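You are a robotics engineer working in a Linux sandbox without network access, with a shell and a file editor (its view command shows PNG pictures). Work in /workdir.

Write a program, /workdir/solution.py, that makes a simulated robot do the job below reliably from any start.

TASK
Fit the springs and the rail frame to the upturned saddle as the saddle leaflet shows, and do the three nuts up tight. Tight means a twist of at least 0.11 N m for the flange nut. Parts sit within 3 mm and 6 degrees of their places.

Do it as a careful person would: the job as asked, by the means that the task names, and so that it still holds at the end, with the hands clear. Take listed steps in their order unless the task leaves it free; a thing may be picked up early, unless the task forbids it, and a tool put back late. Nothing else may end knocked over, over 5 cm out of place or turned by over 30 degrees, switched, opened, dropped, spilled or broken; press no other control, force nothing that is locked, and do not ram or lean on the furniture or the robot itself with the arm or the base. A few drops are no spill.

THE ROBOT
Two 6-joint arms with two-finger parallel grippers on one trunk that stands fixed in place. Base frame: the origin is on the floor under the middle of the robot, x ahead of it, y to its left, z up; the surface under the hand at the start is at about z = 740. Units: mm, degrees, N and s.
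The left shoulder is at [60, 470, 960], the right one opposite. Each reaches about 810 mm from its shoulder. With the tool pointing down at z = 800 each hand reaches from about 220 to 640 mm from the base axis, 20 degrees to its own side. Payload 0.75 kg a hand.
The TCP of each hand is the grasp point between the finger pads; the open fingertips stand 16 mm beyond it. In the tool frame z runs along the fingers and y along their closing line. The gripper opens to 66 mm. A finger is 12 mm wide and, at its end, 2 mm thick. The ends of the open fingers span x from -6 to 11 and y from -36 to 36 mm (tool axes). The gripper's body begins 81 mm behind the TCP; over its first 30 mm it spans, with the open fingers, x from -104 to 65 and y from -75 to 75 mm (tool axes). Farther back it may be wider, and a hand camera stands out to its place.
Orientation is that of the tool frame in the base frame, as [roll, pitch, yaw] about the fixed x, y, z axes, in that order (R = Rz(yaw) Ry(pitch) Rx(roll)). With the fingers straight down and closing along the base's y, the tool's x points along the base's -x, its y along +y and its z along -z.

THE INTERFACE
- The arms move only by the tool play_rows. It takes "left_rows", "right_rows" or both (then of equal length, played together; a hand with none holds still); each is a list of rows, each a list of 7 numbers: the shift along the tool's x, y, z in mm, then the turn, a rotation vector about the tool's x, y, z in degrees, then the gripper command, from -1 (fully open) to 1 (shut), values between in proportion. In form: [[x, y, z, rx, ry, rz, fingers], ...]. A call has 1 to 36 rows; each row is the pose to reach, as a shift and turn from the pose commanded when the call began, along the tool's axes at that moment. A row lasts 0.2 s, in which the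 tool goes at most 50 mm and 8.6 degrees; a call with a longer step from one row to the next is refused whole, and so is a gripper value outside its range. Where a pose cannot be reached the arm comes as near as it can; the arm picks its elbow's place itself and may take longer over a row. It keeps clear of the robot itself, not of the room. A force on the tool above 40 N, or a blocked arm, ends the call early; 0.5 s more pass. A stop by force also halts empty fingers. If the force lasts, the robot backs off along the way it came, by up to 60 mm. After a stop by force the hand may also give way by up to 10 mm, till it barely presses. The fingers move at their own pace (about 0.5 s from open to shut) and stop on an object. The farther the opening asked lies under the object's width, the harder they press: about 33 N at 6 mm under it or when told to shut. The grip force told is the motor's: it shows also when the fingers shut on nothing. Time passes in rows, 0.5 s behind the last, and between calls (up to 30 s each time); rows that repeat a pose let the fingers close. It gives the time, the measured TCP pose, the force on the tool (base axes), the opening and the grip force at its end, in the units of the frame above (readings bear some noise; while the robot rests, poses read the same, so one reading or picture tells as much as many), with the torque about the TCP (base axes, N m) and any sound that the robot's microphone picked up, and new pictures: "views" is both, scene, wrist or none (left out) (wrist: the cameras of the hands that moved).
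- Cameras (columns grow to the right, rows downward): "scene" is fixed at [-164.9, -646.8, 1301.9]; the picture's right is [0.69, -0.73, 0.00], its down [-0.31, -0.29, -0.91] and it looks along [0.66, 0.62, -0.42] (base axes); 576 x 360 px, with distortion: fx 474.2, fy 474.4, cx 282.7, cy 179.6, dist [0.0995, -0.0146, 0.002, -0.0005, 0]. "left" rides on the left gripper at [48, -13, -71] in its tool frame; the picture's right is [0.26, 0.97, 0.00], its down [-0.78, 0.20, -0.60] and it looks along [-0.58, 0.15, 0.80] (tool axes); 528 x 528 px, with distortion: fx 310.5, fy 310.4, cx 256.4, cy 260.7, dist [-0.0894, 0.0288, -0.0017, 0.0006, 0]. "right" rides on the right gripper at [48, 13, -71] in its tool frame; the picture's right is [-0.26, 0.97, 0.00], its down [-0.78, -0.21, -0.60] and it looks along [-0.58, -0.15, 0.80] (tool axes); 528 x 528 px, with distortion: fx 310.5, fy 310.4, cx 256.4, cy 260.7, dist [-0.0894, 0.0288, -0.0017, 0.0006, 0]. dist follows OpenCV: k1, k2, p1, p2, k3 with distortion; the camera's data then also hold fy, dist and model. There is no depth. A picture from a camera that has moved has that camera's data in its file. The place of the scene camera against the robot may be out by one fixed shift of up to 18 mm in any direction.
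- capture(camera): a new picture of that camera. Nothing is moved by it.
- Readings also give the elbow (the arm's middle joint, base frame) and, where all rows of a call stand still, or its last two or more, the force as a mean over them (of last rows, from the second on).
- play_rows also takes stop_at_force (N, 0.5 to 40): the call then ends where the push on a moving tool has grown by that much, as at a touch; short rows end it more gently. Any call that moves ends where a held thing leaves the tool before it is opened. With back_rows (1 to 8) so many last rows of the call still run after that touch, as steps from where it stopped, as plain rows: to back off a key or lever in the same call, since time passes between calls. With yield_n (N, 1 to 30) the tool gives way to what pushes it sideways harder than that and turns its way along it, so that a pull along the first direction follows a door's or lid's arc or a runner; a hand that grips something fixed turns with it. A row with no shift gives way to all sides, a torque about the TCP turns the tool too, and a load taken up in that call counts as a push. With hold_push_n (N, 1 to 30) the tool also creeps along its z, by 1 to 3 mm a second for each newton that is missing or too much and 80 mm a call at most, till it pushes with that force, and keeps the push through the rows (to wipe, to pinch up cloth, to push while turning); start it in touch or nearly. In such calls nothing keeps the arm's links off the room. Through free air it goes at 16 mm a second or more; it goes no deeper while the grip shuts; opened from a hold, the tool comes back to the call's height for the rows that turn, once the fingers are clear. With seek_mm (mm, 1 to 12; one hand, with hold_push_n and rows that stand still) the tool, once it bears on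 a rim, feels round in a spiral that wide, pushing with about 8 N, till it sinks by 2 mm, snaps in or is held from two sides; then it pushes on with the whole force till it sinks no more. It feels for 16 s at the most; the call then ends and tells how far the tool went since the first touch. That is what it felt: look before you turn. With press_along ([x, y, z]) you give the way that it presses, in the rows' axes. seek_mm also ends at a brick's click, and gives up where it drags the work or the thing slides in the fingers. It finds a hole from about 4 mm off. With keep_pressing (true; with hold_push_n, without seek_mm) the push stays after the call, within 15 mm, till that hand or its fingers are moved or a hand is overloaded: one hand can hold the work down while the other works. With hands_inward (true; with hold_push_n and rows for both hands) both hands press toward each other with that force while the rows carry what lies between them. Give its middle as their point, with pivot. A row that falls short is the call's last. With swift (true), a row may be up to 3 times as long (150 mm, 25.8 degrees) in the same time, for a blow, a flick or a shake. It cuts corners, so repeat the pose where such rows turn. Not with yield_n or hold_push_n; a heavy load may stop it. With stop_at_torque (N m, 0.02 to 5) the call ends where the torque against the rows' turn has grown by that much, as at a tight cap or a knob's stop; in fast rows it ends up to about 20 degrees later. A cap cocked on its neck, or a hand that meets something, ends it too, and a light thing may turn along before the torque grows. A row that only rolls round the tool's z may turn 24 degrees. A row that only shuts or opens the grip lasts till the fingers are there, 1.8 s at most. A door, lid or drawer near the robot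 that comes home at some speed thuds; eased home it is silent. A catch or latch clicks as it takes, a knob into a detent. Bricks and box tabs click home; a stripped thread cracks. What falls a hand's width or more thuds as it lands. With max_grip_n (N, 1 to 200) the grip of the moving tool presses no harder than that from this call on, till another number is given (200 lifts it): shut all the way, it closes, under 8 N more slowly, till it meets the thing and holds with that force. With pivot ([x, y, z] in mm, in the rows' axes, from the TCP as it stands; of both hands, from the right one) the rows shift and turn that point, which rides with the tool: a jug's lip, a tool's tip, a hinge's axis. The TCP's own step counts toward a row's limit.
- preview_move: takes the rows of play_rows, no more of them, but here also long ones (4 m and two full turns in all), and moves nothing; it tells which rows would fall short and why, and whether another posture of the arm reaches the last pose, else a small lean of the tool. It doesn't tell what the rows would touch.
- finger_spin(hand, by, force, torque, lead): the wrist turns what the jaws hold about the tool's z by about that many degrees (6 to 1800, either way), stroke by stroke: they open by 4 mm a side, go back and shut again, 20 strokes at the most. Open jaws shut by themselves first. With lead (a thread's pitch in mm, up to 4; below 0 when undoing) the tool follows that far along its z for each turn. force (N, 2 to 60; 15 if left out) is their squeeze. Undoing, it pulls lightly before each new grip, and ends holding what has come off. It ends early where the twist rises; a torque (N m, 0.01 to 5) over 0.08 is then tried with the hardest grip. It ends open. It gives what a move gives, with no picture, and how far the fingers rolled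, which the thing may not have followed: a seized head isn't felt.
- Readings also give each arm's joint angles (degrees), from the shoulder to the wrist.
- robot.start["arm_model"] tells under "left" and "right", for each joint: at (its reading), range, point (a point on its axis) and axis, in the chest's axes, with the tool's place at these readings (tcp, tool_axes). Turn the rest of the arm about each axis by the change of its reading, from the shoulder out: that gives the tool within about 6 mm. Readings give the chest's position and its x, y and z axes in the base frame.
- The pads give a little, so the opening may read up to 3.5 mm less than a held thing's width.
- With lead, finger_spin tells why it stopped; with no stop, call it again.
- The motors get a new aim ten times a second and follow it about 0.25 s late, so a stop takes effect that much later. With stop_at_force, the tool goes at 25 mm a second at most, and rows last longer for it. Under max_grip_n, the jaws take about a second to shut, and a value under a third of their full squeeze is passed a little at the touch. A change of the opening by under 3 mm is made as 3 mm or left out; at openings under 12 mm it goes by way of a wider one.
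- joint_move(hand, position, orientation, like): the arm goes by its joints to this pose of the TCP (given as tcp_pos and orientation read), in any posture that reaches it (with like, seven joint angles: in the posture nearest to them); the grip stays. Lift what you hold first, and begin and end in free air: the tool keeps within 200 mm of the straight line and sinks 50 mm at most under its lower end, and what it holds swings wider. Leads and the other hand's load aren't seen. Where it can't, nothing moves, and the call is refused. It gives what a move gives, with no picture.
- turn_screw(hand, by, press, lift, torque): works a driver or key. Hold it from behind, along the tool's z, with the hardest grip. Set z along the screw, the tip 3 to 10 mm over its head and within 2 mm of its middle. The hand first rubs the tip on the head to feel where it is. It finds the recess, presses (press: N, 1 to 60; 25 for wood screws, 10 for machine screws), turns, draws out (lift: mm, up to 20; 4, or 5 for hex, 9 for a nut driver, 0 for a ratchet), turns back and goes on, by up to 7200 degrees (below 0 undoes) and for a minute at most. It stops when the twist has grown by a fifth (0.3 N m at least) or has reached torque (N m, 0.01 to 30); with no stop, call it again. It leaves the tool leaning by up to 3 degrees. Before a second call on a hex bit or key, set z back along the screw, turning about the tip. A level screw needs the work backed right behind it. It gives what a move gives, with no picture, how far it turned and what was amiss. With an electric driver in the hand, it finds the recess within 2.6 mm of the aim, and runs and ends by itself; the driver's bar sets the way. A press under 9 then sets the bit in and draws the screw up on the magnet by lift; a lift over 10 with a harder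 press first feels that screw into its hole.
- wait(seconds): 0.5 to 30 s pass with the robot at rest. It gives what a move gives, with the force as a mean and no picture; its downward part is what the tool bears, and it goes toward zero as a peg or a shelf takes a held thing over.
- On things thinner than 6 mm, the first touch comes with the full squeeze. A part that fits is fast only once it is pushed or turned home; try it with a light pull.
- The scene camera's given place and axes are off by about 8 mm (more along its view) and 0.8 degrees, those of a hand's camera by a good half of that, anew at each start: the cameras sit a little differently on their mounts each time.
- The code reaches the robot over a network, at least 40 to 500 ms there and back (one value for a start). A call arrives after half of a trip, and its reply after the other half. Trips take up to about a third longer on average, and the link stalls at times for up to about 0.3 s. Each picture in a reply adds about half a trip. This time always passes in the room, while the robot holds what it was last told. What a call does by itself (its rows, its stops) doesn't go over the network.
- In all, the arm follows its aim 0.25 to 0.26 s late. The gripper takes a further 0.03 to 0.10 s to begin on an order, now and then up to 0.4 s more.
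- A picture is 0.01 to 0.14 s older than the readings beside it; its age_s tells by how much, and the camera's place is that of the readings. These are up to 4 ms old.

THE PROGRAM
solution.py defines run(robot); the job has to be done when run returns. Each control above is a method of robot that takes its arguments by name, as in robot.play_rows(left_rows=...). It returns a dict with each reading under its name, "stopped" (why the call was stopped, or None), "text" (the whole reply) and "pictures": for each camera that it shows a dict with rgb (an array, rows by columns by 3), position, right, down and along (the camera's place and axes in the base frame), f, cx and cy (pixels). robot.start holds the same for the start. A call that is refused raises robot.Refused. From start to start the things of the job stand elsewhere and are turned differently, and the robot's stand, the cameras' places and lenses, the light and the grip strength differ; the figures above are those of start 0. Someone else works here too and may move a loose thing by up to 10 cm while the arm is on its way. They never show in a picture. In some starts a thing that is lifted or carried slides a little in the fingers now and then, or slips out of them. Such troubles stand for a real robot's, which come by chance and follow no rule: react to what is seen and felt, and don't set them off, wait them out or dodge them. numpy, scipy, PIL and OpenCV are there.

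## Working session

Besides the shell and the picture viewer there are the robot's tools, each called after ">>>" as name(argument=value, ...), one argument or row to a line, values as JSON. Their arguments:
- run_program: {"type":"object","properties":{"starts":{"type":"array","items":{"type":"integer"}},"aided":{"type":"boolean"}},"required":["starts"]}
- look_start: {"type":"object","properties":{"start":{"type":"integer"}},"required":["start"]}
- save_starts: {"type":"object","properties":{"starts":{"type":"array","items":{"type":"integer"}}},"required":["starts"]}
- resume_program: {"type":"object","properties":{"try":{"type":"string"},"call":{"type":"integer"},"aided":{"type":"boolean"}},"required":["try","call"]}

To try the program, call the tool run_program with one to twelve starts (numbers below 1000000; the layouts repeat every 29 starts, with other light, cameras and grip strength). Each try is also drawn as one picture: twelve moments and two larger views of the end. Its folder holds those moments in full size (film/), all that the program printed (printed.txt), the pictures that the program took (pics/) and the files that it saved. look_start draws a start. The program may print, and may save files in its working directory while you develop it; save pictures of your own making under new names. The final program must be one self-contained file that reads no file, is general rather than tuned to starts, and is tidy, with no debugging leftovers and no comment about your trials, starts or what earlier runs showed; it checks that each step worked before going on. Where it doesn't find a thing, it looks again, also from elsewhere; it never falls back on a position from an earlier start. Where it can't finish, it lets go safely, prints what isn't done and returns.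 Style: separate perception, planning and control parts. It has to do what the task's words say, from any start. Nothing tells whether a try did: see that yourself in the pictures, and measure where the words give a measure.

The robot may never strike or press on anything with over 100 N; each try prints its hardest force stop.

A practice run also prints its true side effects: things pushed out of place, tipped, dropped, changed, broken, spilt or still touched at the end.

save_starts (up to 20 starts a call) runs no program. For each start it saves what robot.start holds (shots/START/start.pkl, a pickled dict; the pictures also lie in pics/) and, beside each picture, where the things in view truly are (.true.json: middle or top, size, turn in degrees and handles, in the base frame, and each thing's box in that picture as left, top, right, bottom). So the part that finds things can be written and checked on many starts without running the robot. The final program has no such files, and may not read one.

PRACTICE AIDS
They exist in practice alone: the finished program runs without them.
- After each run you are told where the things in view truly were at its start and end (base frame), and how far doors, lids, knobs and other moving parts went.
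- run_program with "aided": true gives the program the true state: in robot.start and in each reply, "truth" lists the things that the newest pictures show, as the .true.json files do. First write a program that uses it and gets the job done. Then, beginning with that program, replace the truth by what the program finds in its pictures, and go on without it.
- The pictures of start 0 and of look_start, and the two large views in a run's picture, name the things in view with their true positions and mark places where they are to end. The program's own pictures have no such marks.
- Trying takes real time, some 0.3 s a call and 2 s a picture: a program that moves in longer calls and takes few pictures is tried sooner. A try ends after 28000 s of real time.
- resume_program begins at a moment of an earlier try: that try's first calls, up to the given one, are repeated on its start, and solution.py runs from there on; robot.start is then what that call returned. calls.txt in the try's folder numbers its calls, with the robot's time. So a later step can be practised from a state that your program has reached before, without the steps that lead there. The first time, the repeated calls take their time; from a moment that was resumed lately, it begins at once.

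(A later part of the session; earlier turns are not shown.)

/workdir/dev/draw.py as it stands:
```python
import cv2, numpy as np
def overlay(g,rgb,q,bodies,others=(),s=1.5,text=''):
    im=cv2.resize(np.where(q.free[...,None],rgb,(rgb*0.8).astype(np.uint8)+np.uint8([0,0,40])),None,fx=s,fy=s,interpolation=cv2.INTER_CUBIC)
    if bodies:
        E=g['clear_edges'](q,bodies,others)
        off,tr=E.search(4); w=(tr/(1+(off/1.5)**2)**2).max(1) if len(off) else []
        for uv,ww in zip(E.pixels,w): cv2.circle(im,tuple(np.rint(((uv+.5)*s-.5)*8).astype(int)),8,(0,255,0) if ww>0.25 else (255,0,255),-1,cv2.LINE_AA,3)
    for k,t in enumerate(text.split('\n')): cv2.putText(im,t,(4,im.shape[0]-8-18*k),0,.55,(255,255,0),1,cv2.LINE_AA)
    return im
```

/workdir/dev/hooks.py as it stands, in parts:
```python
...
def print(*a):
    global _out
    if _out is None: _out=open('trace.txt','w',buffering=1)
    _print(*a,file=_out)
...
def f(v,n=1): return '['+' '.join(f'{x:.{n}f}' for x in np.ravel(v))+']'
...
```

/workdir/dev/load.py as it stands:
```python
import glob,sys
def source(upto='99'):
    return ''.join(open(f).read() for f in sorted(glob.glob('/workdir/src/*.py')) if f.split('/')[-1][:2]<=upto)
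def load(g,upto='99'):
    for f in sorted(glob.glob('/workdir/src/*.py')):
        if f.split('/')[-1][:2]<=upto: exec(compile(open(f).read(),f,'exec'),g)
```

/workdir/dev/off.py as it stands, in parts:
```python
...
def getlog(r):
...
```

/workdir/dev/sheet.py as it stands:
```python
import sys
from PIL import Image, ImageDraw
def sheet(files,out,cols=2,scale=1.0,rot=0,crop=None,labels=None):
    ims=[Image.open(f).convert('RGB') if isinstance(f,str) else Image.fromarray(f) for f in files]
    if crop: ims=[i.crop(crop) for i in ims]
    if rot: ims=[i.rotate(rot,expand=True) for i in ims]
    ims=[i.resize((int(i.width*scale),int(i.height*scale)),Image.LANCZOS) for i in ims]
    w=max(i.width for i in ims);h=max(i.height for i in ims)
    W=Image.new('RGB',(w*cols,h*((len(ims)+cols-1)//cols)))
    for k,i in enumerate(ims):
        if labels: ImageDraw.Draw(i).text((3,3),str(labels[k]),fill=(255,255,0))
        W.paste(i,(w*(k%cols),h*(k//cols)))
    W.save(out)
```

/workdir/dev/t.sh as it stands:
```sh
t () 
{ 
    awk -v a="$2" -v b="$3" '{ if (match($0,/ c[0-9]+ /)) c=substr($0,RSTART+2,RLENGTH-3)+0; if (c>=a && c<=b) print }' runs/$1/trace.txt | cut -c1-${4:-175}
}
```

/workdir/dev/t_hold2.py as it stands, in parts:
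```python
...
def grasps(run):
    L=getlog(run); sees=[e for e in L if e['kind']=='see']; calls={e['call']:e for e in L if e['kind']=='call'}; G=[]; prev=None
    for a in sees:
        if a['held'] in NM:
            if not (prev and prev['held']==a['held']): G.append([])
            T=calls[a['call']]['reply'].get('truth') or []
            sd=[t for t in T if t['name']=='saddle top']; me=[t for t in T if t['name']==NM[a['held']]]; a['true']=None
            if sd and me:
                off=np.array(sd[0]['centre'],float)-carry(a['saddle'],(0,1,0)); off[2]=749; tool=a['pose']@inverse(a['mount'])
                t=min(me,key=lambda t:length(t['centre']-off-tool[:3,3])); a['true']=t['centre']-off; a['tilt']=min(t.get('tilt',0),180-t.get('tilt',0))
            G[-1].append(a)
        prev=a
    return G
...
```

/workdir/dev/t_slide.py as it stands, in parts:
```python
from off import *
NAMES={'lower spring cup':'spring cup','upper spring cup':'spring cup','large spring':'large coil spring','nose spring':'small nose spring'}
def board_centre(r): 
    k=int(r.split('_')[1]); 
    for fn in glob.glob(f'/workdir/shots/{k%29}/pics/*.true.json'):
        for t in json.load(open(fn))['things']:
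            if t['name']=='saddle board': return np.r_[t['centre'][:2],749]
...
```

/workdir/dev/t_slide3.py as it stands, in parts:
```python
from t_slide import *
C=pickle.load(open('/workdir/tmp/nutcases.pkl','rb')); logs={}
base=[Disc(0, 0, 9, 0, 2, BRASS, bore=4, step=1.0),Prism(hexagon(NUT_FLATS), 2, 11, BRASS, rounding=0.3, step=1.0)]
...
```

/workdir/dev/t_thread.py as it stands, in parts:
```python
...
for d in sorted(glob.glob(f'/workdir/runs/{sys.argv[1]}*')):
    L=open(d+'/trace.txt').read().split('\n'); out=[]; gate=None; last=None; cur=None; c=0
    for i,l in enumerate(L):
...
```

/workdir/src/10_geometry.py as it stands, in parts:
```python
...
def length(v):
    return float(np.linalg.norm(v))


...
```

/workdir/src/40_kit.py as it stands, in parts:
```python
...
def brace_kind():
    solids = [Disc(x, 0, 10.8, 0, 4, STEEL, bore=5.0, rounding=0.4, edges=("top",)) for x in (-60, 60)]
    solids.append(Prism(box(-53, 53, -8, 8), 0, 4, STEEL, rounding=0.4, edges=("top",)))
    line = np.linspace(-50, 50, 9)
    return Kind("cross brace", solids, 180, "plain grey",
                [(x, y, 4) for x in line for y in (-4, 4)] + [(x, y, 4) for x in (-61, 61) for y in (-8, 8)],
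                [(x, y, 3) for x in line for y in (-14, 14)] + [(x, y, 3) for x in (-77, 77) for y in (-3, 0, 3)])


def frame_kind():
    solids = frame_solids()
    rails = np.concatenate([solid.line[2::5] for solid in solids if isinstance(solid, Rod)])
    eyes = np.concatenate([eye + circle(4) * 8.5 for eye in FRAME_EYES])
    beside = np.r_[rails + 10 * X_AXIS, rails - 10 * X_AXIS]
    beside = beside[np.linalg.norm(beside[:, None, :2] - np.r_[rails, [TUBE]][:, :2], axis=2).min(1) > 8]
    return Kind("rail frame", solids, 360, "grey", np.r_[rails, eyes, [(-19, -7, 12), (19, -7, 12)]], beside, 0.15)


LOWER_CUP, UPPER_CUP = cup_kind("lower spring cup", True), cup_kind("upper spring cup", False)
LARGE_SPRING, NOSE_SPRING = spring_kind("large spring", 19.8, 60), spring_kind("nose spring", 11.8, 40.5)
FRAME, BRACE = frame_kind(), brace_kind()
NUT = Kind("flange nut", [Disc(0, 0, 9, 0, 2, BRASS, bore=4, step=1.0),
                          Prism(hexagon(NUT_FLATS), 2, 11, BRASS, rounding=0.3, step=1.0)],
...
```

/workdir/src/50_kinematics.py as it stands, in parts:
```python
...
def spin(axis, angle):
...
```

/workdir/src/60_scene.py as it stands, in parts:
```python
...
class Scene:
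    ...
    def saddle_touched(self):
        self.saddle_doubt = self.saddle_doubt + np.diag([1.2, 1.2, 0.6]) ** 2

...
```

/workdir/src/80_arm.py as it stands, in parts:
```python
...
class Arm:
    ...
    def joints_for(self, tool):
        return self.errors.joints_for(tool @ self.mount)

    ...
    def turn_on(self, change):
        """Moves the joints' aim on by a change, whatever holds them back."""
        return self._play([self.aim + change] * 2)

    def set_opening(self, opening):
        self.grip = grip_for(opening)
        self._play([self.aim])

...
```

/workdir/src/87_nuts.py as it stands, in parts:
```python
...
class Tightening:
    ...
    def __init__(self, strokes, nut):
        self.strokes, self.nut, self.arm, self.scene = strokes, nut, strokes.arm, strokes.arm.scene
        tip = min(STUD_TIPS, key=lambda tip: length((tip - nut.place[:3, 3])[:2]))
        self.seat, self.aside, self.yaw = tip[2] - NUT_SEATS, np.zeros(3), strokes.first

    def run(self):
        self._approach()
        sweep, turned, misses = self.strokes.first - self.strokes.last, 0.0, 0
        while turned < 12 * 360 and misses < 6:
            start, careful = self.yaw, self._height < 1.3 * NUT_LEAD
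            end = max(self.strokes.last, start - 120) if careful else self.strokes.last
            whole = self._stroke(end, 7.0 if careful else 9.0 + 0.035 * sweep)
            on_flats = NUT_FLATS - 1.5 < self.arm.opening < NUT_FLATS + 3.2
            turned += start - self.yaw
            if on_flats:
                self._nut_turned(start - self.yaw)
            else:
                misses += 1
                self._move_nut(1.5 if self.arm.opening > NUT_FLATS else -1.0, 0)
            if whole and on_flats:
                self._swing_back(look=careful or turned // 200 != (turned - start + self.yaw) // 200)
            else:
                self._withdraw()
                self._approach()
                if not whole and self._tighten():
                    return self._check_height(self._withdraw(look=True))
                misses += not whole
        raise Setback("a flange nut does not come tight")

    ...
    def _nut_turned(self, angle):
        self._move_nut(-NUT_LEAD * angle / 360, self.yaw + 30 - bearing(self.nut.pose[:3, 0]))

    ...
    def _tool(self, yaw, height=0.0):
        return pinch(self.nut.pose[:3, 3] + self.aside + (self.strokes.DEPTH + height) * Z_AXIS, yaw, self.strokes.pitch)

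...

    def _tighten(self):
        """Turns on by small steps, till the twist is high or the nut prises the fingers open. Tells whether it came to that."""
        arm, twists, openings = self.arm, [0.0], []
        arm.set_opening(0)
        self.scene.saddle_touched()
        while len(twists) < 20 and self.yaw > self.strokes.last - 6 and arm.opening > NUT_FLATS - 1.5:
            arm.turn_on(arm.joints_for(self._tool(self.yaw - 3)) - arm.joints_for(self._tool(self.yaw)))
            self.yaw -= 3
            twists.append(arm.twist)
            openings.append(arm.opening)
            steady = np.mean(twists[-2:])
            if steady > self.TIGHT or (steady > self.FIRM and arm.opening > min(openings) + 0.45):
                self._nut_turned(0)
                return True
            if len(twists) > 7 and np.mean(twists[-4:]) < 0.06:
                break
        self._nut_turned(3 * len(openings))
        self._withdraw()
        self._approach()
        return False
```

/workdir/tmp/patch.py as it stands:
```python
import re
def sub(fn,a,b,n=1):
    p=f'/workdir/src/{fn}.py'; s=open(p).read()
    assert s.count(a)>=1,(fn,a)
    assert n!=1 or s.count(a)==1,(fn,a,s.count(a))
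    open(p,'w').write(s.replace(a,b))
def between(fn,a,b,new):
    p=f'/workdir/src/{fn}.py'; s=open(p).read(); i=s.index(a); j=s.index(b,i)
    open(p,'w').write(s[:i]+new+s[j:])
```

```bash
cd /workdir/dev; cat > verify.py <<'EOF'
# verify.py RUN : the last logged truth of each place on the saddle, and the twists at the end of each tightening
from off import *
import re
for d in sorted(glob.glob(f'/workdir/runs/{sys.argv[1]}_start*')):
    r=d.split('/')[-1].replace('start',''); last={}; sad=None
    for e in getlog(r):
        if e['kind']!='call': continue
        T=e['reply'].get('truth') or []
        for t in T:
            if t['name']=='saddle top': sad=t
        for t in T:
            if sad and any(k in t['name'] for k in ('spring','flange nut','brace','frame')):
                c=spin(2,-(sad['yaw']+90))@(np.array(t['centre'])-np.array(sad['centre']))
                if abs(c[0])<70 and -105<c[1]<90:
                    last[t['name'],int(np.sign(round(c[0]/60))),t['name']=='spring cup' and c[2]>0]=(c,t['tilt'],e['call'])
    want={'spring cup':None,'large coil spring':0,'small nose spring':-13,'rail frame':32,'cross brace':38,'flange nut':None}; bad=[]
    for (n,s,up),(c,tilt,call) in last.items():
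        z=want[n] if want[n] is not None else (28 if up else -29) if n=='spring cup' else (46 if s else 16)
        y=-10 if n=='rail frame' else 76 if s or n=='cross brace' else -94.5
        if length(c[:2]-(60*s,y))>2.9 or abs(c[2]-z)>1.1 or tilt>3: bad.append(f'{n} {s} {f(c-(60*s,y,z))} tilt {tilt} c{call}')
    tr=open(d+'/trace.txt').read()
    tw=[re.findall(r'tw (-?[\d.]+)',b.split('TIGHT ')[0])[-2:] for b in tr.split('TIGHTEN')[1:] if 'TIGHT True' in b.split('STROKE')[0]]
    print(r,len(last),'places',bad,tw,'slips',tr.count('left the tool'))
EOF
python3 verify.py 029
```

```text
029_174 12 places ['spring cup 1 [-0.3 0.1 0.0] tilt 180 c361', 'spring cup -1 [-1.3 -1.1 0.0] tilt 180 c361'] [['0.29', '0.29'], ['0.28', '0.27'], ['0.28', '0.39']] slips 0
029_175 12 places ['spring cup 1 [0.0 -1.0 0.0] tilt 180 c400', 'spring cup -1 [0.0 -1.0 0.0] tilt 180 c400'] [['0.26', '0.27'], ['0.26', '0.29'], ['0.24', '0.31']] slips 0
029_176 12 places ['spring cup 1 [-0.3 -0.9 0.0] tilt 180 c425', 'spring cup -1 [-0.3 -0.0 0.0] tilt 180 c425'] [['0.22', '0.17'], ['0.23', '0.28'], ['0.24', '0.29']] slips 0
029_178 12 places ['spring cup 1 [0.0 -1.0 0.0] tilt 180 c455', 'spring cup -1 [0.0 -1.0 0.0] tilt 180 c455'] [['0.24', '0.27'], ['0.24', '0.26'], ['0.24', '0.26']] slips 0
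029_179 12 places ['spring cup 1 [0.0 0.0 0.0] tilt 180 c528', 'spring cup -1 [0.0 -1.0 0.0] tilt 180 c528'] [['0.26', '0.26'], ['0.25', '0.26'], ['0.26', '0.24']] slips 1
029_180 12 places ['spring cup 1 [0.0 -1.0 0.0] tilt 180 c486', 'spring cup -1 [0.0 0.0 0.0] tilt 180 c486'] [['0.22', '0.35'], ['0.28', '0.26'], ['0.21', '0.32']] slips 0
029_181 12 places ['spring cup 1 [-1.0 -1.0 0.0] tilt 180 c482', 'spring cup -1 [-1.0 0.0 0.0] tilt 180 c482'] [['0.30', '0.12'], ['0.26', '0.28'], ['0.21', '0.17']] slips 0
029_184 12 places ['spring cup 1 [0.0 -1.0 0.0] tilt 180 c412', 'spring cup -1 [0.0 -1.0 0.0] tilt 180 c412'] [['0.27', '0.30'], ['0.25', '0.28'], ['0.24', '0.32']] slips 0
029_186 12 places ['spring cup 1 [0.0 -1.0 0.0] tilt 180 c358', 'spring cup -1 [0.0 0.0 0.0] tilt 180 c358'] [['0.19', '0.23'], ['0.26', '0.24'], ['0.25', '0.26']] slips 0
029_190 12 places ['spring cup 1 [-1.0 -1.0 0.0] tilt 180 c431', 'spring cup -1 [-1.0 -1.0 0.0] tilt 180 c431', 'large coil spring -1 [-1.0 -2.0 0.0] tilt 180 c431'] [['0.24', '0.28'], ['0.22', '0.31'], ['0.24', '0.29']] slips 0
029_191 12 places ['spring cup 1 [0.0 -1.0 0.0] tilt 180 c416', 'spring cup -1 [0.0 0.0 0.0] tilt 180 c416', 'large coil spring -1 [1.0 0.0 0.0] tilt 180 c416'] [['0.22', '0.24'], ['0.26', '0.25'], ['0.26', '0.30']] slips 0
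029_196 12 places ['spring cup 1 [0.0 -1.0 0.0] tilt 180 c583', 'spring cup -1 [0.0 -1.0 0.0] tilt 180 c583'] [['0.17', '0.21'], ['0.26', '0.25'], ['0.24', '0.20']] slips 0
```

```bash
cd /workdir; source dev/t.sh; grep -h "TEXT" runs/029_start*/trace.txt | grep -v "stop_at_torque" | cut -c1-230; echo; t 029_start176 213 224 170 | grep -v "see#"
```

```text
   c66 TEXT {'views': 'wrist'} stopped in row 7 (left hand): the held thing left the tool; the commanded pose is now the measured one |  []

  r c213 t608 rt1086 tip [76.4 -300.3 39.4] err [-0.6 -0.1 -2.6 0.0 0.0 -0.0] q [8 -37 65 2 63 -23] F [1 1 -2] tw 0.00 op 13.0
    fit(_find_in_hand) #213 share 0.62 n 32 d [0.2 -0.4 -0.0 -0.2 -0.1 0.1] at [75.8 -301.1 35.6] tilt [-0.2 0.1]
    IN HAND hold [1.3 -0.4 0.6 0.3 -0.1 -0.0]
  r c214 t612 rt1090 tip [-24.3 -92.1 103.7] err [-0.3 -1.8 -0.2 -0.2 -0.1 0.1] q [35 -45 66 2 70 4] F [-3 -3 -1] tw -0.01 op 13.0
  _thread [7.3]
  _align [11.8, 0.7]
  r c215 t614 rt1094 tip [-21.8 -89.5 92.0] err [1.1 -0.2 1.5 0.1 -0.4 0.2] q [35 -44 67 2 68 4] F [-3 -2 -1] tw 0.06 op 13.0
    fit(_find_in_hand) #215 share 0.72 n 31 d [0.5 -0.2 -0.1 0.3 -0.3 0.1] at [-22.1 -90.5 86.9] tilt [-0.7 -0.4]
    IN HAND True hold [1.0 -0.6 0.7 0.1 -0.4 -0.0] miss [-3.1 -0.8 -12.2 -0.4 0.7 -0.2]
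  r c216 t616 rt1097 tip [-24.0 -89.0 91.1] err [-0.5 0.3 -0.1 0.1 0.1 -0.1] q [35 -44 67 3 68 4] F [4 3 1] tw 0.03 op 13.0
    fit(_find_in_hand) #216 share 0.71 n 31 d [0.4 -0.1 -0.2 0.3 -0.3 0.0] at [-24.5 -90.0 86.7] tilt [-0.2 -0.7]
    IN HAND True hold [0.9 -0.6 0.8 -0.0 -0.6 0.0] miss [-0.8 -1.3 -11.9 -0.7 0.2 -0.0]
  _dip [13.6]
  r c217 t619 rt1109 tip [-24.2 -90.4 79.9] err [2.6 0.7 2.6 0.6 -0.7 -0.2] q [35 -43 67 3 68 4] F [-2 -3 -3] tw 0.03 op 13.0
    fit(_find_in_hand) #217 share 0.77 n 31 d [0.4 -0.0 -0.2 0.3 -0.3 0.0] at [-24.3 -91.3 75.6] tilt [0.2 -0.5]
    IN HAND True hold [0.8 -0.5 0.9 -0.1 -0.7 0.0] miss [-1.1 -0.0 -0.9 -0.5 -0.2 0.1]
  _lower [4.0]
  _let_go []
  r c218 t621 rt1123 tip [-23.0 -90.1 80.3] err [0.8 0.3 0.3 0.1 -0.2 0.0] q [35 -43 67 3 68 4] F [7 4 1] tw -0.03 op 13.0
  set_opening 25.0 c219 t622 rt1131 -> 24.8 gf 0.0
  r c220 t625 rt1133 tip [-24.6 -90.8 112.2] err [-1.2 -0.7 -2.7 -0.2 0.2 -0.3] q [35 -45 65 3 72 4] F [-1 -1 -1] tw -0.00 op 24.8
    fit(find_on_saddle) #220 share 0.72 n 77 d [-1.5 -0.4 3.9 -0.3 -1.1 -0.5] at [-26.9 -91.8 78.6] tilt [-0.8 -0.2]
  ON SADDLE flange nut [-1.5 -0.4 3.9 -0.3 -1.1 -0.5]
SAY c220 t625 rt1133 Setback: the flange nut on the nose stud is not seen in its place.
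JOB recover c220 t625 rt1133
  r c221 t627 rt1135 tip [-25.7 -91.3 132.8] err [-0.9 -0.5 -2.3 -0.2 0.4 -0.0] q [35 -47 63 3 76 4] F [-4 -1 -2] tw -0.01 op 24.8
STEP fit flange nut on the nose stud c221 t627 rt1135
JOB inspect c221 t627 rt1135
  r c222 t630 rt1138 tip [-32.1 -97.2 154.4] err [0.1 -0.9 -0.6 -0.1 0.1 -0.1] q [35 -46 58 2 84 -2] F [-2 -3 -2] tw 0.03 op 65.9
    fit(find_on_saddle) #222 share 0.67 n 82 d [-0.2 -0.4 2.3 -0.5 -2.0 -1.9] at [-25.6 -91.9 77.0] tilt [-2.0 0.5]
  ON SADDLE flange nut [-0.2 -0.4 2.3 -0.5 -2.0 -1.9]
STEP tighten 3 c222 t630 rt1138
STROKES right pitch 27 75..15 cost 7.9 nut [60.0 76.0 104.9]
  r c223 t633 rt1141 tip [34.0 78.2 134.5] err [-0.3 -0.5 -1.0 0.0 -0.1 0.3] q [44 -33 43 2 54 -2] F [3 2 -0] tw 0.00 op 27.0
  r c224 t635 rt1143 tip [33.9 77.2 121.5] err [-0.4 -1.5 -0.9 -0.2 0.1 -0.1] q [44 -33 44 2 53 -1] F [-4 -4 -2] tw -0.04 op 27.0
    fit(_approach) #224 share 0.73 n 67 d [0.4 -0.1 -0.1 0.0 0.1 -0.0] at [35.1 78.8 104.8] tilt [0.1 -0.0]
```

```bash
cd /workdir/dev; cat > t_tight.py <<'EOF'
from off import *
import re
for d in sorted(glob.glob(f'/workdir/runs/{sys.argv[1]}_start*')):
    tr=open(d+'/trace.txt').read()
    for b in tr.split('TIGHTEN')[1:]:
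        ok=b.split('TIGHT ')[1][:4]; b=b.split('TIGHT ')[0]
        rows=re.findall(r'turn_on c(\d+).* tw (-?[\d.]+) op ([\d.]+) yaw (-?[\d.]+)',b)
        if not rows: print(d[-3:],ok,'no turn'); continue
        tw=np.array([float(r[1]) for r in rows]); op=np.array([float(r[2]) for r in rows])
        if ok!='True' or tw[-2:].mean()<0.245 or len(sys.argv)>2: print(d[-3:],ok,'c'+rows[0][0],'tw',' '.join(r[1][1:] for r in rows),'| op',' '.join(r[2] for r in rows),'| yaw',' '.join(str(int(float(r[3])-float(rows[0][3]))) for r in rows))
EOF
python3 t_tight.py 029
```

```text
175 Fals c284 tw .06 .09 .07 .06 .06 .05 .08 .08 .04 .08 .15 .12 .21 .16 .17 .23 | op 13.2 13.2 13.2 13.2 13.2 13.2 13.2 13.2 13.2 13.2 13.2 13.2 13.2 13.2 13.2 13.2 | yaw 0 -2 -5 -8 -11 -14 -17 -20 -23 -26 -29 -32 -34 -38 -41 -43
176 True c314 tw .15 .21 .14 .18 .20 .19 .25 .18 .14 .22 .22 .24 .20 .22 .17 | op 13.3 13.3 13.3 13.3 13.3 13.3 13.3 13.3 13.3 13.3 13.3 13.3 13.7 13.7 14.0 | yaw 0 -3 -5 -8 -11 -15 -17 -21 -24 -26 -29 -32 -35 -38 -41
178 Fals c334 tw .02 .03 .07 .08 .07 .06 .14 .05 .08 .06 .11 .11 .06 .12 .07 .09 .13 .21 .16 | op 13.0 13.0 13.0 13.0 13.0 13.0 13.0 13.0 13.0 13.0 13.0 13.0 13.0 13.0 13.0 13.0 13.3 13.3 13.3 | yaw 0 -2 -5 -8 -12 -15 -18 -21 -24 -27 -30 -33 -35 -38 -42 -45 -47 -50 -53
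180 Fals c346 tw .18 .16 .10 .11 .17 .17 .11 .12 .10 .17 .16 .26 .22 .27 .16 .21 .24 .21 .26 | op 13.3 13.3 13.3 13.3 13.3 13.3 13.3 13.3 13.3 13.3 13.3 13.3 13.3 13.3 13.3 13.3 13.3 13.3 13.3 | yaw 0 -2 -5 -8 -11 -14 -17 -20 -23 -26 -29 -32 -35 -38 -41 -44 -47 -50 -52
181 Fals c307 tw .15 .19 .18 .11 .09 .07 .07 .06 .03 | op 14.4 14.8 14.8 14.8 15.1 15.1 15.1 15.1 15.1 | yaw 0 -3 -6 -9 -12 -15 -18 -21 -25
181 Fals c330 tw .05 .12 .26 .15 .15 .12 .17 | op 13.3 13.3 13.7 13.7 14.0 14.4 14.4 | yaw 0 -2 -4 -8 -11 -14 -17
181 Fals c352 tw .11 .20 .22 .13 .19 .09 .10 .06 .06 .07 .03 | op 13.3 13.3 13.7 14.0 14.0 14.4 14.8 14.8 15.1 15.1 15.1 | yaw 0 -2 -5 -8 -11 -14 -17 -20 -24 -27 -30
181 True c376 tw .12 .20 .30 .12 | op 13.3 13.7 13.7 14.0 | yaw 0 -2 -5 -9
181 True c474 tw .16 .23 .22 .21 .17 | op 13.3 13.3 13.7 13.7 14.0 | yaw 0 -2 -5 -8 -11
184 Fals c337 tw .10 .08 .16 .16 .15 .17 .10 .17 .17 .16 .22 .10 .21 .21 .20 .19 .20 .23 .20 | op 13.2 13.2 13.2 13.2 13.2 13.2 13.2 13.2 13.2 13.2 13.2 13.2 13.2 13.2 13.2 13.2 13.2 13.2 13.2 | yaw 0 -3 -5 -8 -11 -14 -17 -20 -23 -26 -29 -32 -35 -38 -41 -44 -46 -49 -53
186 True c276 tw .14 .22 .22 .19 .23 | op 13.3 13.3 13.3 13.6 14.0 | yaw 0 -2 -5 -8 -11
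190 Fals c356 tw .08 .12 .09 .13 .13 .12 .10 .12 .09 .20 .15 .11 .16 .12 .21 .13 .22 .26 .12 | op 13.1 13.1 13.1 13.1 13.1 13.1 13.1 13.1 13.1 13.1 13.2 13.2 13.2 13.2 13.2 13.2 13.2 13.2 13.2 | yaw 0 -2 -5 -8 -11 -14 -17 -20 -23 -26 -29 -32 -35 -38 -41 -44 -47 -49 -53
191 True c327 tw .25 .24 .22 .24 | op 13.4 13.6 13.6 14.0 | yaw 0 -2 -6 -8
196 Fals c398 tw .12 .18 .13 .19 .13 .09 .07 .13 .05 .09 .09 .02 0.02 | op 13.3 13.4 13.8 13.9 14.1 14.3 14.5 14.6 14.8 15.1 15.1 15.1 15.1 | yaw 0 -2 -5 -8 -11 -15 -18 -21 -24 -27 -30 -33 -37
196 Fals c427 tw .08 .28 .12 .13 .11 .10 .11 .08 .10 .08 .02 0.00 | op 13.3 13.4 13.6 13.9 14.3 14.5 14.6 15.0 15.0 15.1 15.1 15.1 | yaw 0 -2 -5 -8 -12 -15 -18 -21 -24 -27 -30 -33
196 Fals c455 tw .11 .18 .14 .16 .11 .05 .10 .09 .04 .06 .03 | op 13.3 13.4 13.8 13.9 14.1 14.5 14.6 15.0 15.0 15.1 15.1 | yaw 0 -2 -5 -8 -11 -14 -18 -20 -24 -27 -30
196 True c482 tw .14 .17 .21 | op 13.3 13.4 13.8 | yaw 0 -2 -5
196 True c575 tw .22 .24 .20 .24 .20 | op 13.4 13.4 13.6 13.8 14.1 | yaw 0 -2 -6 -8 -12
```

```bash
cd /workdir; source dev/t.sh; grep -n "PLAN\|SAY\|FOUND large" runs/029_start190/trace.txt | head -20 | cut -c1-170;  t 029_start190 62 68 170 | grep -v "see#"; t 029_start190 86 87 170;  t 029_start190 104 105 170
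```

```text
26:  FOUND large spring [-151.1 388.0 -4.0] [-14 -1 0]
27:  FOUND large spring [-169.5 23.7 10.8] [-84 59 84]
44:  FOUND large spring [-177.1 47.8 -9.0] [0 -0 0]
45:  FOUND large spring [-150.9 370.1 10.8] [-67 70 67]
55:PLAN lower spring cup right cost 0.1+0.8 pitch 10->10 yaw 60->30 from [-95.0 189.9 8.0] to [35.1 79.6 28.0]
115:PLAN lower spring cup left cost 0.2+2.2 pitch 15->15 yaw -45->-30 from [-20.1 189.6 8.0] to [-85.2 78.5 28.0]
165:PLAN large spring right cost 0.0+0.4 pitch 5->5 yaw 60->44 from [-177.1 47.8 -9.0] to [34.3 77.9 26.3]
221:PLAN large spring left cost 0.2+0.3 pitch 75->15 yaw 87->-60 from [-150.9 370.1 10.8] to [-85.5 79.0 26.3]
228:SAY c68 t227 rt533 Setback: the large spring is not held rightly.
256:  FOUND large spring [-155.4 386.6 -9.0] [-0 -0 -0]
272:  FOUND large spring [-154.3 386.9 -9.0] [0 0 0]
280:PLAN large spring left cost 1.2+0.3 pitch 15->15 yaw -120->-60 from [-154.3 386.9 -9.0] to [-85.8 79.4 26.3]
287:SAY c87 t324 rt665 Setback: the large spring is not where it was.
314:  FOUND large spring [-154.5 387.2 -9.0] [-0 -0 0]
330:  FOUND large spring [-147.8 375.6 -2.2] [-12 -10 -0]
338:PLAN large spring left cost 2.6+0.3 pitch 23->20 yaw -155->-60 from [-147.8 375.6 -2.2] to [-85.8 79.4 26.3]
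347:SAY c105 t419 rt780 Setback: the large spring is not where it was.
374:  FOUND large spring [-143.8 373.9 10.8] [-92 51 92]
390:  FOUND large spring [-144.3 373.3 10.8] [-91 52 91]
398:PLAN large spring left cost 1.5+2.3 pitch 40->50 yaw -59->-105 from [-174.9 425.0 10.8] to [-85.9 79.4 26.3]
  r c62 t206 rt500 tip [14.7 59.5 171.0] err [-0.4 0.3 1.5 -0.1 -0.0 -0.0] q [46 -41 45 -1 79 1] F [-0 -1 -2] tw -0.05 op 66.0
  r c63 t210 rt507 tip [42.9 37.6 163.5] err [-0.1 -0.2 0.4 -0.0 -0.2 0.1] q [38 -42 50 13 74 -66] F [4 5 0] tw 0.04 op 66.0
    fit(find_on_saddle) #60 share 0.49 n 609 d [-0.0 -0.0 -0.5 1.4 -2.4 -0.0] at [34.5 78.2 25.8] tilt [-1.9 -0.3]
  ON SADDLE large spring [0.0 0.0 0.0 0.0 0.0 0.0]
STEP fit large spring on the near stud c63 t210 rt507
  r c64 t216 rt513 tip [-126.0 -239.2 240.9] err [0.3 1.0 -0.9 0.2 0.3 0.3] q [21 -96 107 -1 78 21] F [3 2 -0] tw -0.00 op 66.0
PLAN large spring left cost 0.2+0.3 pitch 75->15 yaw 87->-60 from [-150.9 370.1 10.8] to [-85.5 79.0 26.3]
  l c65 t222 rt523 tip [-146.7 403.7 67.2] err [2.7 -0.6 1.8 -0.1 -0.5 -0.0] q [0 -42 131 -84 76 -1] F [-1 1 -4] tw -0.01 op 65.7
  l c66 t224 rt527 tip [-145.5 404.3 29.3] err [3.4 -0.0 0.8 0.0 -0.6 0.2] q [-0 -34 128 -86 75 4] F [-1 -0 -2] tw 0.05 op 50.7
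  l c67 t226 rt531 tip [-147.6 404.1 10.3] err [1.4 -0.1 -0.2 -0.1 -0.3 0.1] q [-0 -29 126 -87 75 6] F [-0 -1 -7] tw 0.07 op 50.7
  set_opening 0 c68 t227 rt533 -> 0.0 gf 24.4
SAY c68 t227 rt533 Setback: the large spring is not held rightly.
JOB recover c68 t227 rt533
  l c86 t322 rt663 tip [-155.3 386.4 80.2] err [-0.6 -0.4 0.6 0.0 -0.1 -0.4] q [-38 -73 118 -19 45 97] F [-2 0 -2] tw -0.05 op 65.6
  see#86 left share 0.74 n 507 d [-1.6 -0.4 -0.1 -0.0 0.2 -0.1] |u| 1.6 sd [0.38 0.24 0.37] saddle [-0.9 -0.8 -0.3]
    fit(pin_down) #86 share 0.52 n 161 d [-1.5 -5.7 0.7 -2.0 -1.3 0.0] at [-155.8 381.2 -8.3] tilt [-1.3 2.0]
  l c87 t324 rt665 tip [-156.4 381.9 43.8] err [0.2 -0.3 -0.1 0.2 0.1 0.0] q [-38 -67 121 -25 36 104] F [-1 -1 -4] tw 0.08 op 50.6
  see#87 left share 0.77 n 333 d [-0.6 0.3 -0.2 -0.0 0.0 -0.1] |u| 1.6 sd [0.33 0.24 0.30] saddle [-0.9 -0.8 -0.3]
    fit(pin_down) #87 share 0.42 n 158 d [1.2 -2.7 0.7 -0.9 -0.8 0.0] at [-154.6 378.4 -7.6] tilt [-2.2 2.9]
SAY c87 t324 rt665 Setback: the large spring is not where it was.
JOB recover c87 t324 rt665
  l c104 t416 rt775 tip [-155.2 383.7 84.5] err [-1.0 1.2 -0.8 0.2 -0.0 0.0] q [-33 -74 122 -30 44 143] F [1 -1 -3] tw 0.00 op 65.6
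  see#104 left share 0.67 n 211 d [-1.7 0.6 0.0 -0.1 0.3 0.2] |u| 2.1 sd [0.37 0.25 0.38] saddle [-1.2 -0.7 -0.2]
    fit(pin_down) #104 share 0.65 n 161 d [-0.7 -1.9 -1.7 -1.2 0.7 -0.0] at [-148.5 373.7 -4.0] tilt [-8.8 12.6]
    fit(_resight) #104 share 0.33 n 161 d [0.0 -2.5 0.0 0.0 0.0 0.0] at [-158.9 382.9 -9.0] tilt [0.0 -0.0]
  l c105 t419 rt780 tip [-154.1 383.9 48.1] err [-0.1 3.0 1.2 0.3 0.2 0.7] q [-32 -67 123 -37 38 153] F [-1 6 6] tw 0.12 op 51.3
  see#105 left share 0.70 n 141 d [-0.9 0.4 -0.0 0.0 0.1 0.2] |u| 1.5 sd [0.31 0.22 0.29] saddle [-1.2 -0.7 -0.2]
    fit(pin_down) #105 share 0.27 n 161 d [1.4 -0.0 -0.1 -0.9 -0.2 -0.0] at [-147.1 373.7 -4.0] tilt [-9.0 13.4]
    fit(_resight) #105 share 0.26 n 160 d [3.2 2.7 0.0 0.0 0.0 0.0] at [-155.1 388.3 -9.0] tilt [-0.0 -0.0]
SAY c105 t419 rt780 Setback: the large spring is not where it was.
JOB recover c105 t419 rt780
```

```bash
cd /workdir; source dev/t.sh; for s in 174 175 176 178 179 180 181 184 186 190 191 196; do echo -n "$s gf: "; grep -o "> 13.. gf [0-9.]*" runs/029_start$s/trace.txt | awk '{print $4}' | sort -n | sed -n '1p;$p' | tr '\n' ' '; grep STROKES runs/029_start$s/trace.txt | awk '{printf "%s p%s %s | ",$2,$4,$5}'; echo; done; cd dev; python3 - <<'EOF'
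from t_slide import *
for r,a,b,x in (('029_196',375,486,35),('029_181',295,384,35)):
    B=board_centre(r); print(r)
    for e in getlog(r):
        if e['kind']=='call' and a<=e['call']<=b and e['args'].get('views'):
            T=[t for t in e['reply'].get('truth') or [] if t['name']=='flange nut']
            print(e['call'],[(f(np.array(t['centre'])-B,0),t['yaw']) for t in T])
EOF
```

```text
174 gf: 32.8 33.6 left p12 20..-100 | left p0 71..-169 | right p0 165..-75 | 
175 gf: 32.6 33.4 right p27 75..15 | right p0 167..-73 | right p0 156..-84 | 
176 gf: 31.5 32.2 right p27 75..15 | right p0 167..-73 | right p0 156..-84 | 
178 gf: 32.9 33.5 right p27 76..16 | right p0 174..-66 | right p0 157..-83 | 
179 gf: 29.8 30.7 left p15 -2..-62 | left p0 81..-159 | right p18 74..14 | 
180 gf: 32.9 33.4 right p30 75..15 | right p3 113..-7 | right p0 156..-84 | 
181 gf: 21.6 22.5 left p24 -6..-66 | left p0 77..-163 | right p6 102..-18 | 
184 gf: 32.8 33.5 left p12 -16..-76 | left p0 64..-176 | right p0 165..-75 | 
186 gf: 23.7 24.2 left p15 14..-106 | left p0 64..-176 | right p0 166..-74 | 
190 gf: 32.5 33.3 right p0 166..-74 | right p0 176..-64 | right p0 156..-84 | 
191 gf: 22.6 23.5 left p9 20..-100 | left p0 77..-163 | right p0 165..-75 | 
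196 gf: 21.5 22.5 right p30 75..15 | right p3 113..-7 | right p0 150..-90 | 
029_196
376 [('[33 80 103]', -45.0), ('[-87 80 110]', -74.0), ('[-26 -90 80]', -29.0)]
381 [('[33 81 103]', -165.0), ('[-87 80 110]', -74.0), ('[-26 -90 80]', -29.0)]
383 [('[33 80 103]', 134.0), ('[-88 80 110]', -74.0), ('[-27 -90 80]', -29.0)]
385 [('[33 80 102]', 74.0), ('[-88 79 110]', -74.0), ('[-27 -90 80]', -29.0)]
387 [('[33 80 102]', 15.0), ('[-88 79 110]', -74.0), ('[-27 -90 80]', -29.0)]
389 [('[32 80 102]', -43.0), ('[-88 79 110]', -74.0), ('[-27 -90 80]', -29.0)]
395 [('[33 80 102]', -98.0), ('[-88 80 110]', -74.0), ('[-27 -90 80]', -29.0)]
414 [('[33 80 102]', -104.0), ('[-88 80 110]', -74.0), ('[-27 -90 80]', -29.0)]
418 [('[33 80 102]', -105.0), ('[-87 80 110]', -74.0), ('[-27 -90 80]', -29.0)]
424 [('[33 80 102]', -107.0), ('[-87 80 110]', -74.0), ('[-27 -90 80]', -29.0)]
442 [('[34 80 102]', -112.0), ('[-87 80 110]', -75.0), ('[-27 -90 80]', -29.0)]
445 [('[34 80 102]', -111.0), ('[-86 80 110]', -75.0), ('[-27 -90 80]', -29.0)]
451 [('[35 80 102]', -112.0), ('[-85 81 110]', -75.0), ('[-27 -89 80]', -30.0)]
469 [('[35 80 102]', -117.0), ('[-84 82 110]', -75.0), ('[-27 -89 80]', -30.0)]
472 [('[35 80 102]', -117.0), ('[-84 82 110]', -75.0), ('[-27 -89 80]', -30.0)]
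478 [('[36 80 102]', -117.0), ('[-84 82 110]', -76.0), ('[-28 -89 80]', -30.0)]
486 [('[36 80 102]', -119.0), ('[-84 82 110]', -76.0), ('[-28 -89 80]', -30.0)]
029_181
296 [('[-25 -87 80]', -73.0), ('[31 84 102]', -165.0), ('[-89 82 110]', 2.0)]
298 [('[-25 -87 80]', -73.0), ('[31 84 102]', -170.0), ('[-89 82 110]', 2.0)]
304 [('[-25 -87 80]', -73.0), ('[31 84 102]', -170.0), ('[-89 82 110]', 2.0)]
319 [('[-25 -87 80]', -73.0), ('[31 84 102]', -173.0), ('[-89 82 110]', 2.0)]
326 [('[-25 -87 80]', -73.0), ('[31 84 102]', -174.0), ('[-89 82 110]', 2.0)]
340 [('[-25 -87 80]', -73.0), ('[31 84 102]', -177.0), ('[-89 82 110]', 2.0)]
343 [('[-25 -87 80]', -73.0), ('[31 84 102]', -179.0), ('[-89 82 110]', 2.0)]
349 [('[-25 -87 80]', -73.0), ('[31 84 102]', -179.0), ('[-89 82 110]', 2.0)]
366 [('[-25 -87 80]', -73.0), ('[32 84 102]', 179.0), ('[-89 82 110]', 2.0)]
373 [('[-25 -87 80]', -73.0), ('[32 84 102]', 178.0), ('[-89 82 110]', 2.0)]
381 [('[-26 -88 80]', -74.0), ('[32 83 102]', 177.0), ('[-88 82 110]', 2.0)]
383 [('[-26 -88 80]', -74.0), ('[32 83 102]', 177.0), ('[-88 82 110]', 2.0)]
```

```bash
cd /workdir; cat > tmp/p1.py <<'EOF'
import sys; sys.path.insert(0,'/workdir/tmp')
from patch import *
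between('87_nuts','''    def _tighten(self):''','''        self._nut_turned(3 * len(openings))''','''    def _tighten(self):
        """Turns on by small steps. Tells whether the nut is tight.

        It is when the twist is high, or when it prises the hardest grip open: once under a firm twist, or time after time.
        """
        arm, twists, openings = self.arm, [0.0], []
        arm.set_opening(0)
        self.scene.saddle_touched()
        while len(twists) < 20 and self.yaw > self.strokes.last - 6 and abs(arm.opening - NUT_FLATS) < 1.5:
            arm.turn_on(arm.joints_for(self._tool(self.yaw - 3)) - arm.joints_for(self._tool(self.yaw)))
            self.yaw -= 3
            twists.append(arm.twist)
            openings.append(arm.opening)
            steady, prised = np.mean(twists[-2:]), arm.opening - min(openings)
            self.prisings += arm.opening >= NUT_FLATS + 1.5 and prised > 0.9 and max(twists) > self.SEATED
            if steady > self.TIGHT or (steady > self.FIRM and prised > 0.45) or self.prisings > 3:
                self._nut_turned(0)
                return True
            if len(twists) > 7 and np.mean(twists[-4:]) < 0.06:
                break
''')
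sub('87_nuts','''self.seat, self.aside, self.yaw = tip[2] - NUT_SEATS, np.zeros(3), strokes.first''','''self.seat, self.aside, self.yaw, self.prisings = tip[2] - NUT_SEATS, np.zeros(3), strokes.first, 0''')
sub('87_nuts','misses < 6','misses < 8')
EOF
python3 tmp/p1.py; source dev/t.sh; sed -n '20,50p' runs/029_start190/trace.txt | cut -c1-140 | grep -v "FOUND [fcrn]\|FOUND [lu][op]"; cd dev; python3 - <<'EOF'
from t_slide import *
for r in ('029_190','029_191','029_196'):
    B=board_centre(r); print(r); prev=None
    for e in getlog(r):
        if e['kind']=='call' and e['call']<135 and e['args'].get('views'):
            T=[(f(np.array(t['centre'])-B,0),t['tilt']) for t in e['reply'].get('truth') or [] if t['name']=='large coil spring' and t['centre'][2]<800 and (r!='029_190' or t['centre'][1]>200)]
            if T and T!=prev: print(e['call'],T); prev=T
EOF
```

```text
  see#12 right share 0.81 n 358 d [0.1 -1.4 0.4 0.0 -0.2 0.0] |u| 0.9 sd [0.59 0.62 0.36] saddle [0.2 0.1 0.1]
  r c13 t32 rt47 tip [27.3 -250.4 200.8] err [0.3 -0.3 -1.6 -0.1 0.1 -0.0] q [12 -64 78 -1 80 -1] F [2 1 -1] tw 0.02 op 66.0
  see#13 right share 0.75 n 217 d [-0.6 0.6 -0.3 0.1 0.1 -0.0] |u| 0.5 sd [0.81 0.86 0.34] saddle [0.2 0.1 0.0]
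  r c14 t36 rt52 tip [-143.5 -307.4 203.0] err [0.0 -0.3 0.4 -0.1 0.2 0.2] q [7 -97 116 -2 75 -1] F [-1 0 0] tw 0.01 op 66.0
  see#14 right share 0.80 n 140 d [-0.6 1.2 -0.8 0.1 0.1 -0.1] |u| 0.9 sd [0.85 0.92 0.93] saddle [0.2 0.1 0.0]
  FOUND large spring [-151.1 388.0 -4.0] [-14 -1 0]
  FOUND large spring [-169.5 23.7 10.8] [-84 59 84]
  r c15 t58 rt154 tip [-222.0 45.4 88.7] err [-0.8 0.1 0.5 -0.1 0.1 -0.0] q [76 -62 100 -20 47 79] F [1 3 -0] tw 0.03 op 66.0
  see#15 right share 0.73 n 454 d [1.5 -1.5 1.1 -0.3 0.0 0.3] |u| 1.6 sd [0.38 0.76 0.48] saddle [0.1 0.2 0.1]
  r c16 t62 rt158 tip [-185.8 40.4 98.3] err [-0.2 0.4 0.7 -0.1 0.1 0.2] q [65 -55 85 -1 64 1] F [1 4 -1] tw 0.06 op 66.0
  see#16 right share 0.77 n 852 d [0.6 -0.7 -0.5 -0.0 0.0 -0.2] |u| 2.0 sd [0.34 0.31 0.47] saddle [0.2 -0.4 0.1]
  r c17 t66 rt163 tip [-158.7 14.9 87.6] err [0.3 -0.4 -0.5 0.3 -0.2 0.2] q [53 -62 100 18 46 -79] F [-0 2 -2] tw 0.09 op 66.0
  see#17 right share 0.82 n 296 d [0.6 -0.2 -0.1 -0.2 0.2 0.1] |u| 1.2 sd [0.42 0.33 0.52] saddle [0.2 -0.4 0.0]
  FOUND large spring [-177.1 47.8 -9.0] [0 -0 0]
  FOUND large spring [-150.9 370.1 10.8] [-67 70 67]
029_190
3 [('[-151 394 25]', 14)]
28 [('[-153 394 25]', 15)]
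71 [('[-153 381 25]', 16)]
105 [('[-149 377 26]', 38)]
107 [('[-160 398 10]', 90)]
128 [('[-160 399 40]', 90)]
029_191
3 [('[-172 46 25]', 15), ('[15 259 30]', 0)]
47 [('[-168 44 26]', 40), ('[15 259 30]', 0)]
49 [('[-183 45 10]', 90), ('[15 259 30]', 0)]
88 [('[-183 45 10]', 90)]
106 [('[-183 44 39]', 90)]
029_196
3 [('[-127 397 21]', 0), ('[114 -12 30]', 0)]
30 [('[-127 397 21]', 0), ('[63 -35 30]', 0)]
65 [('[63 -35 30]', 0)]
```

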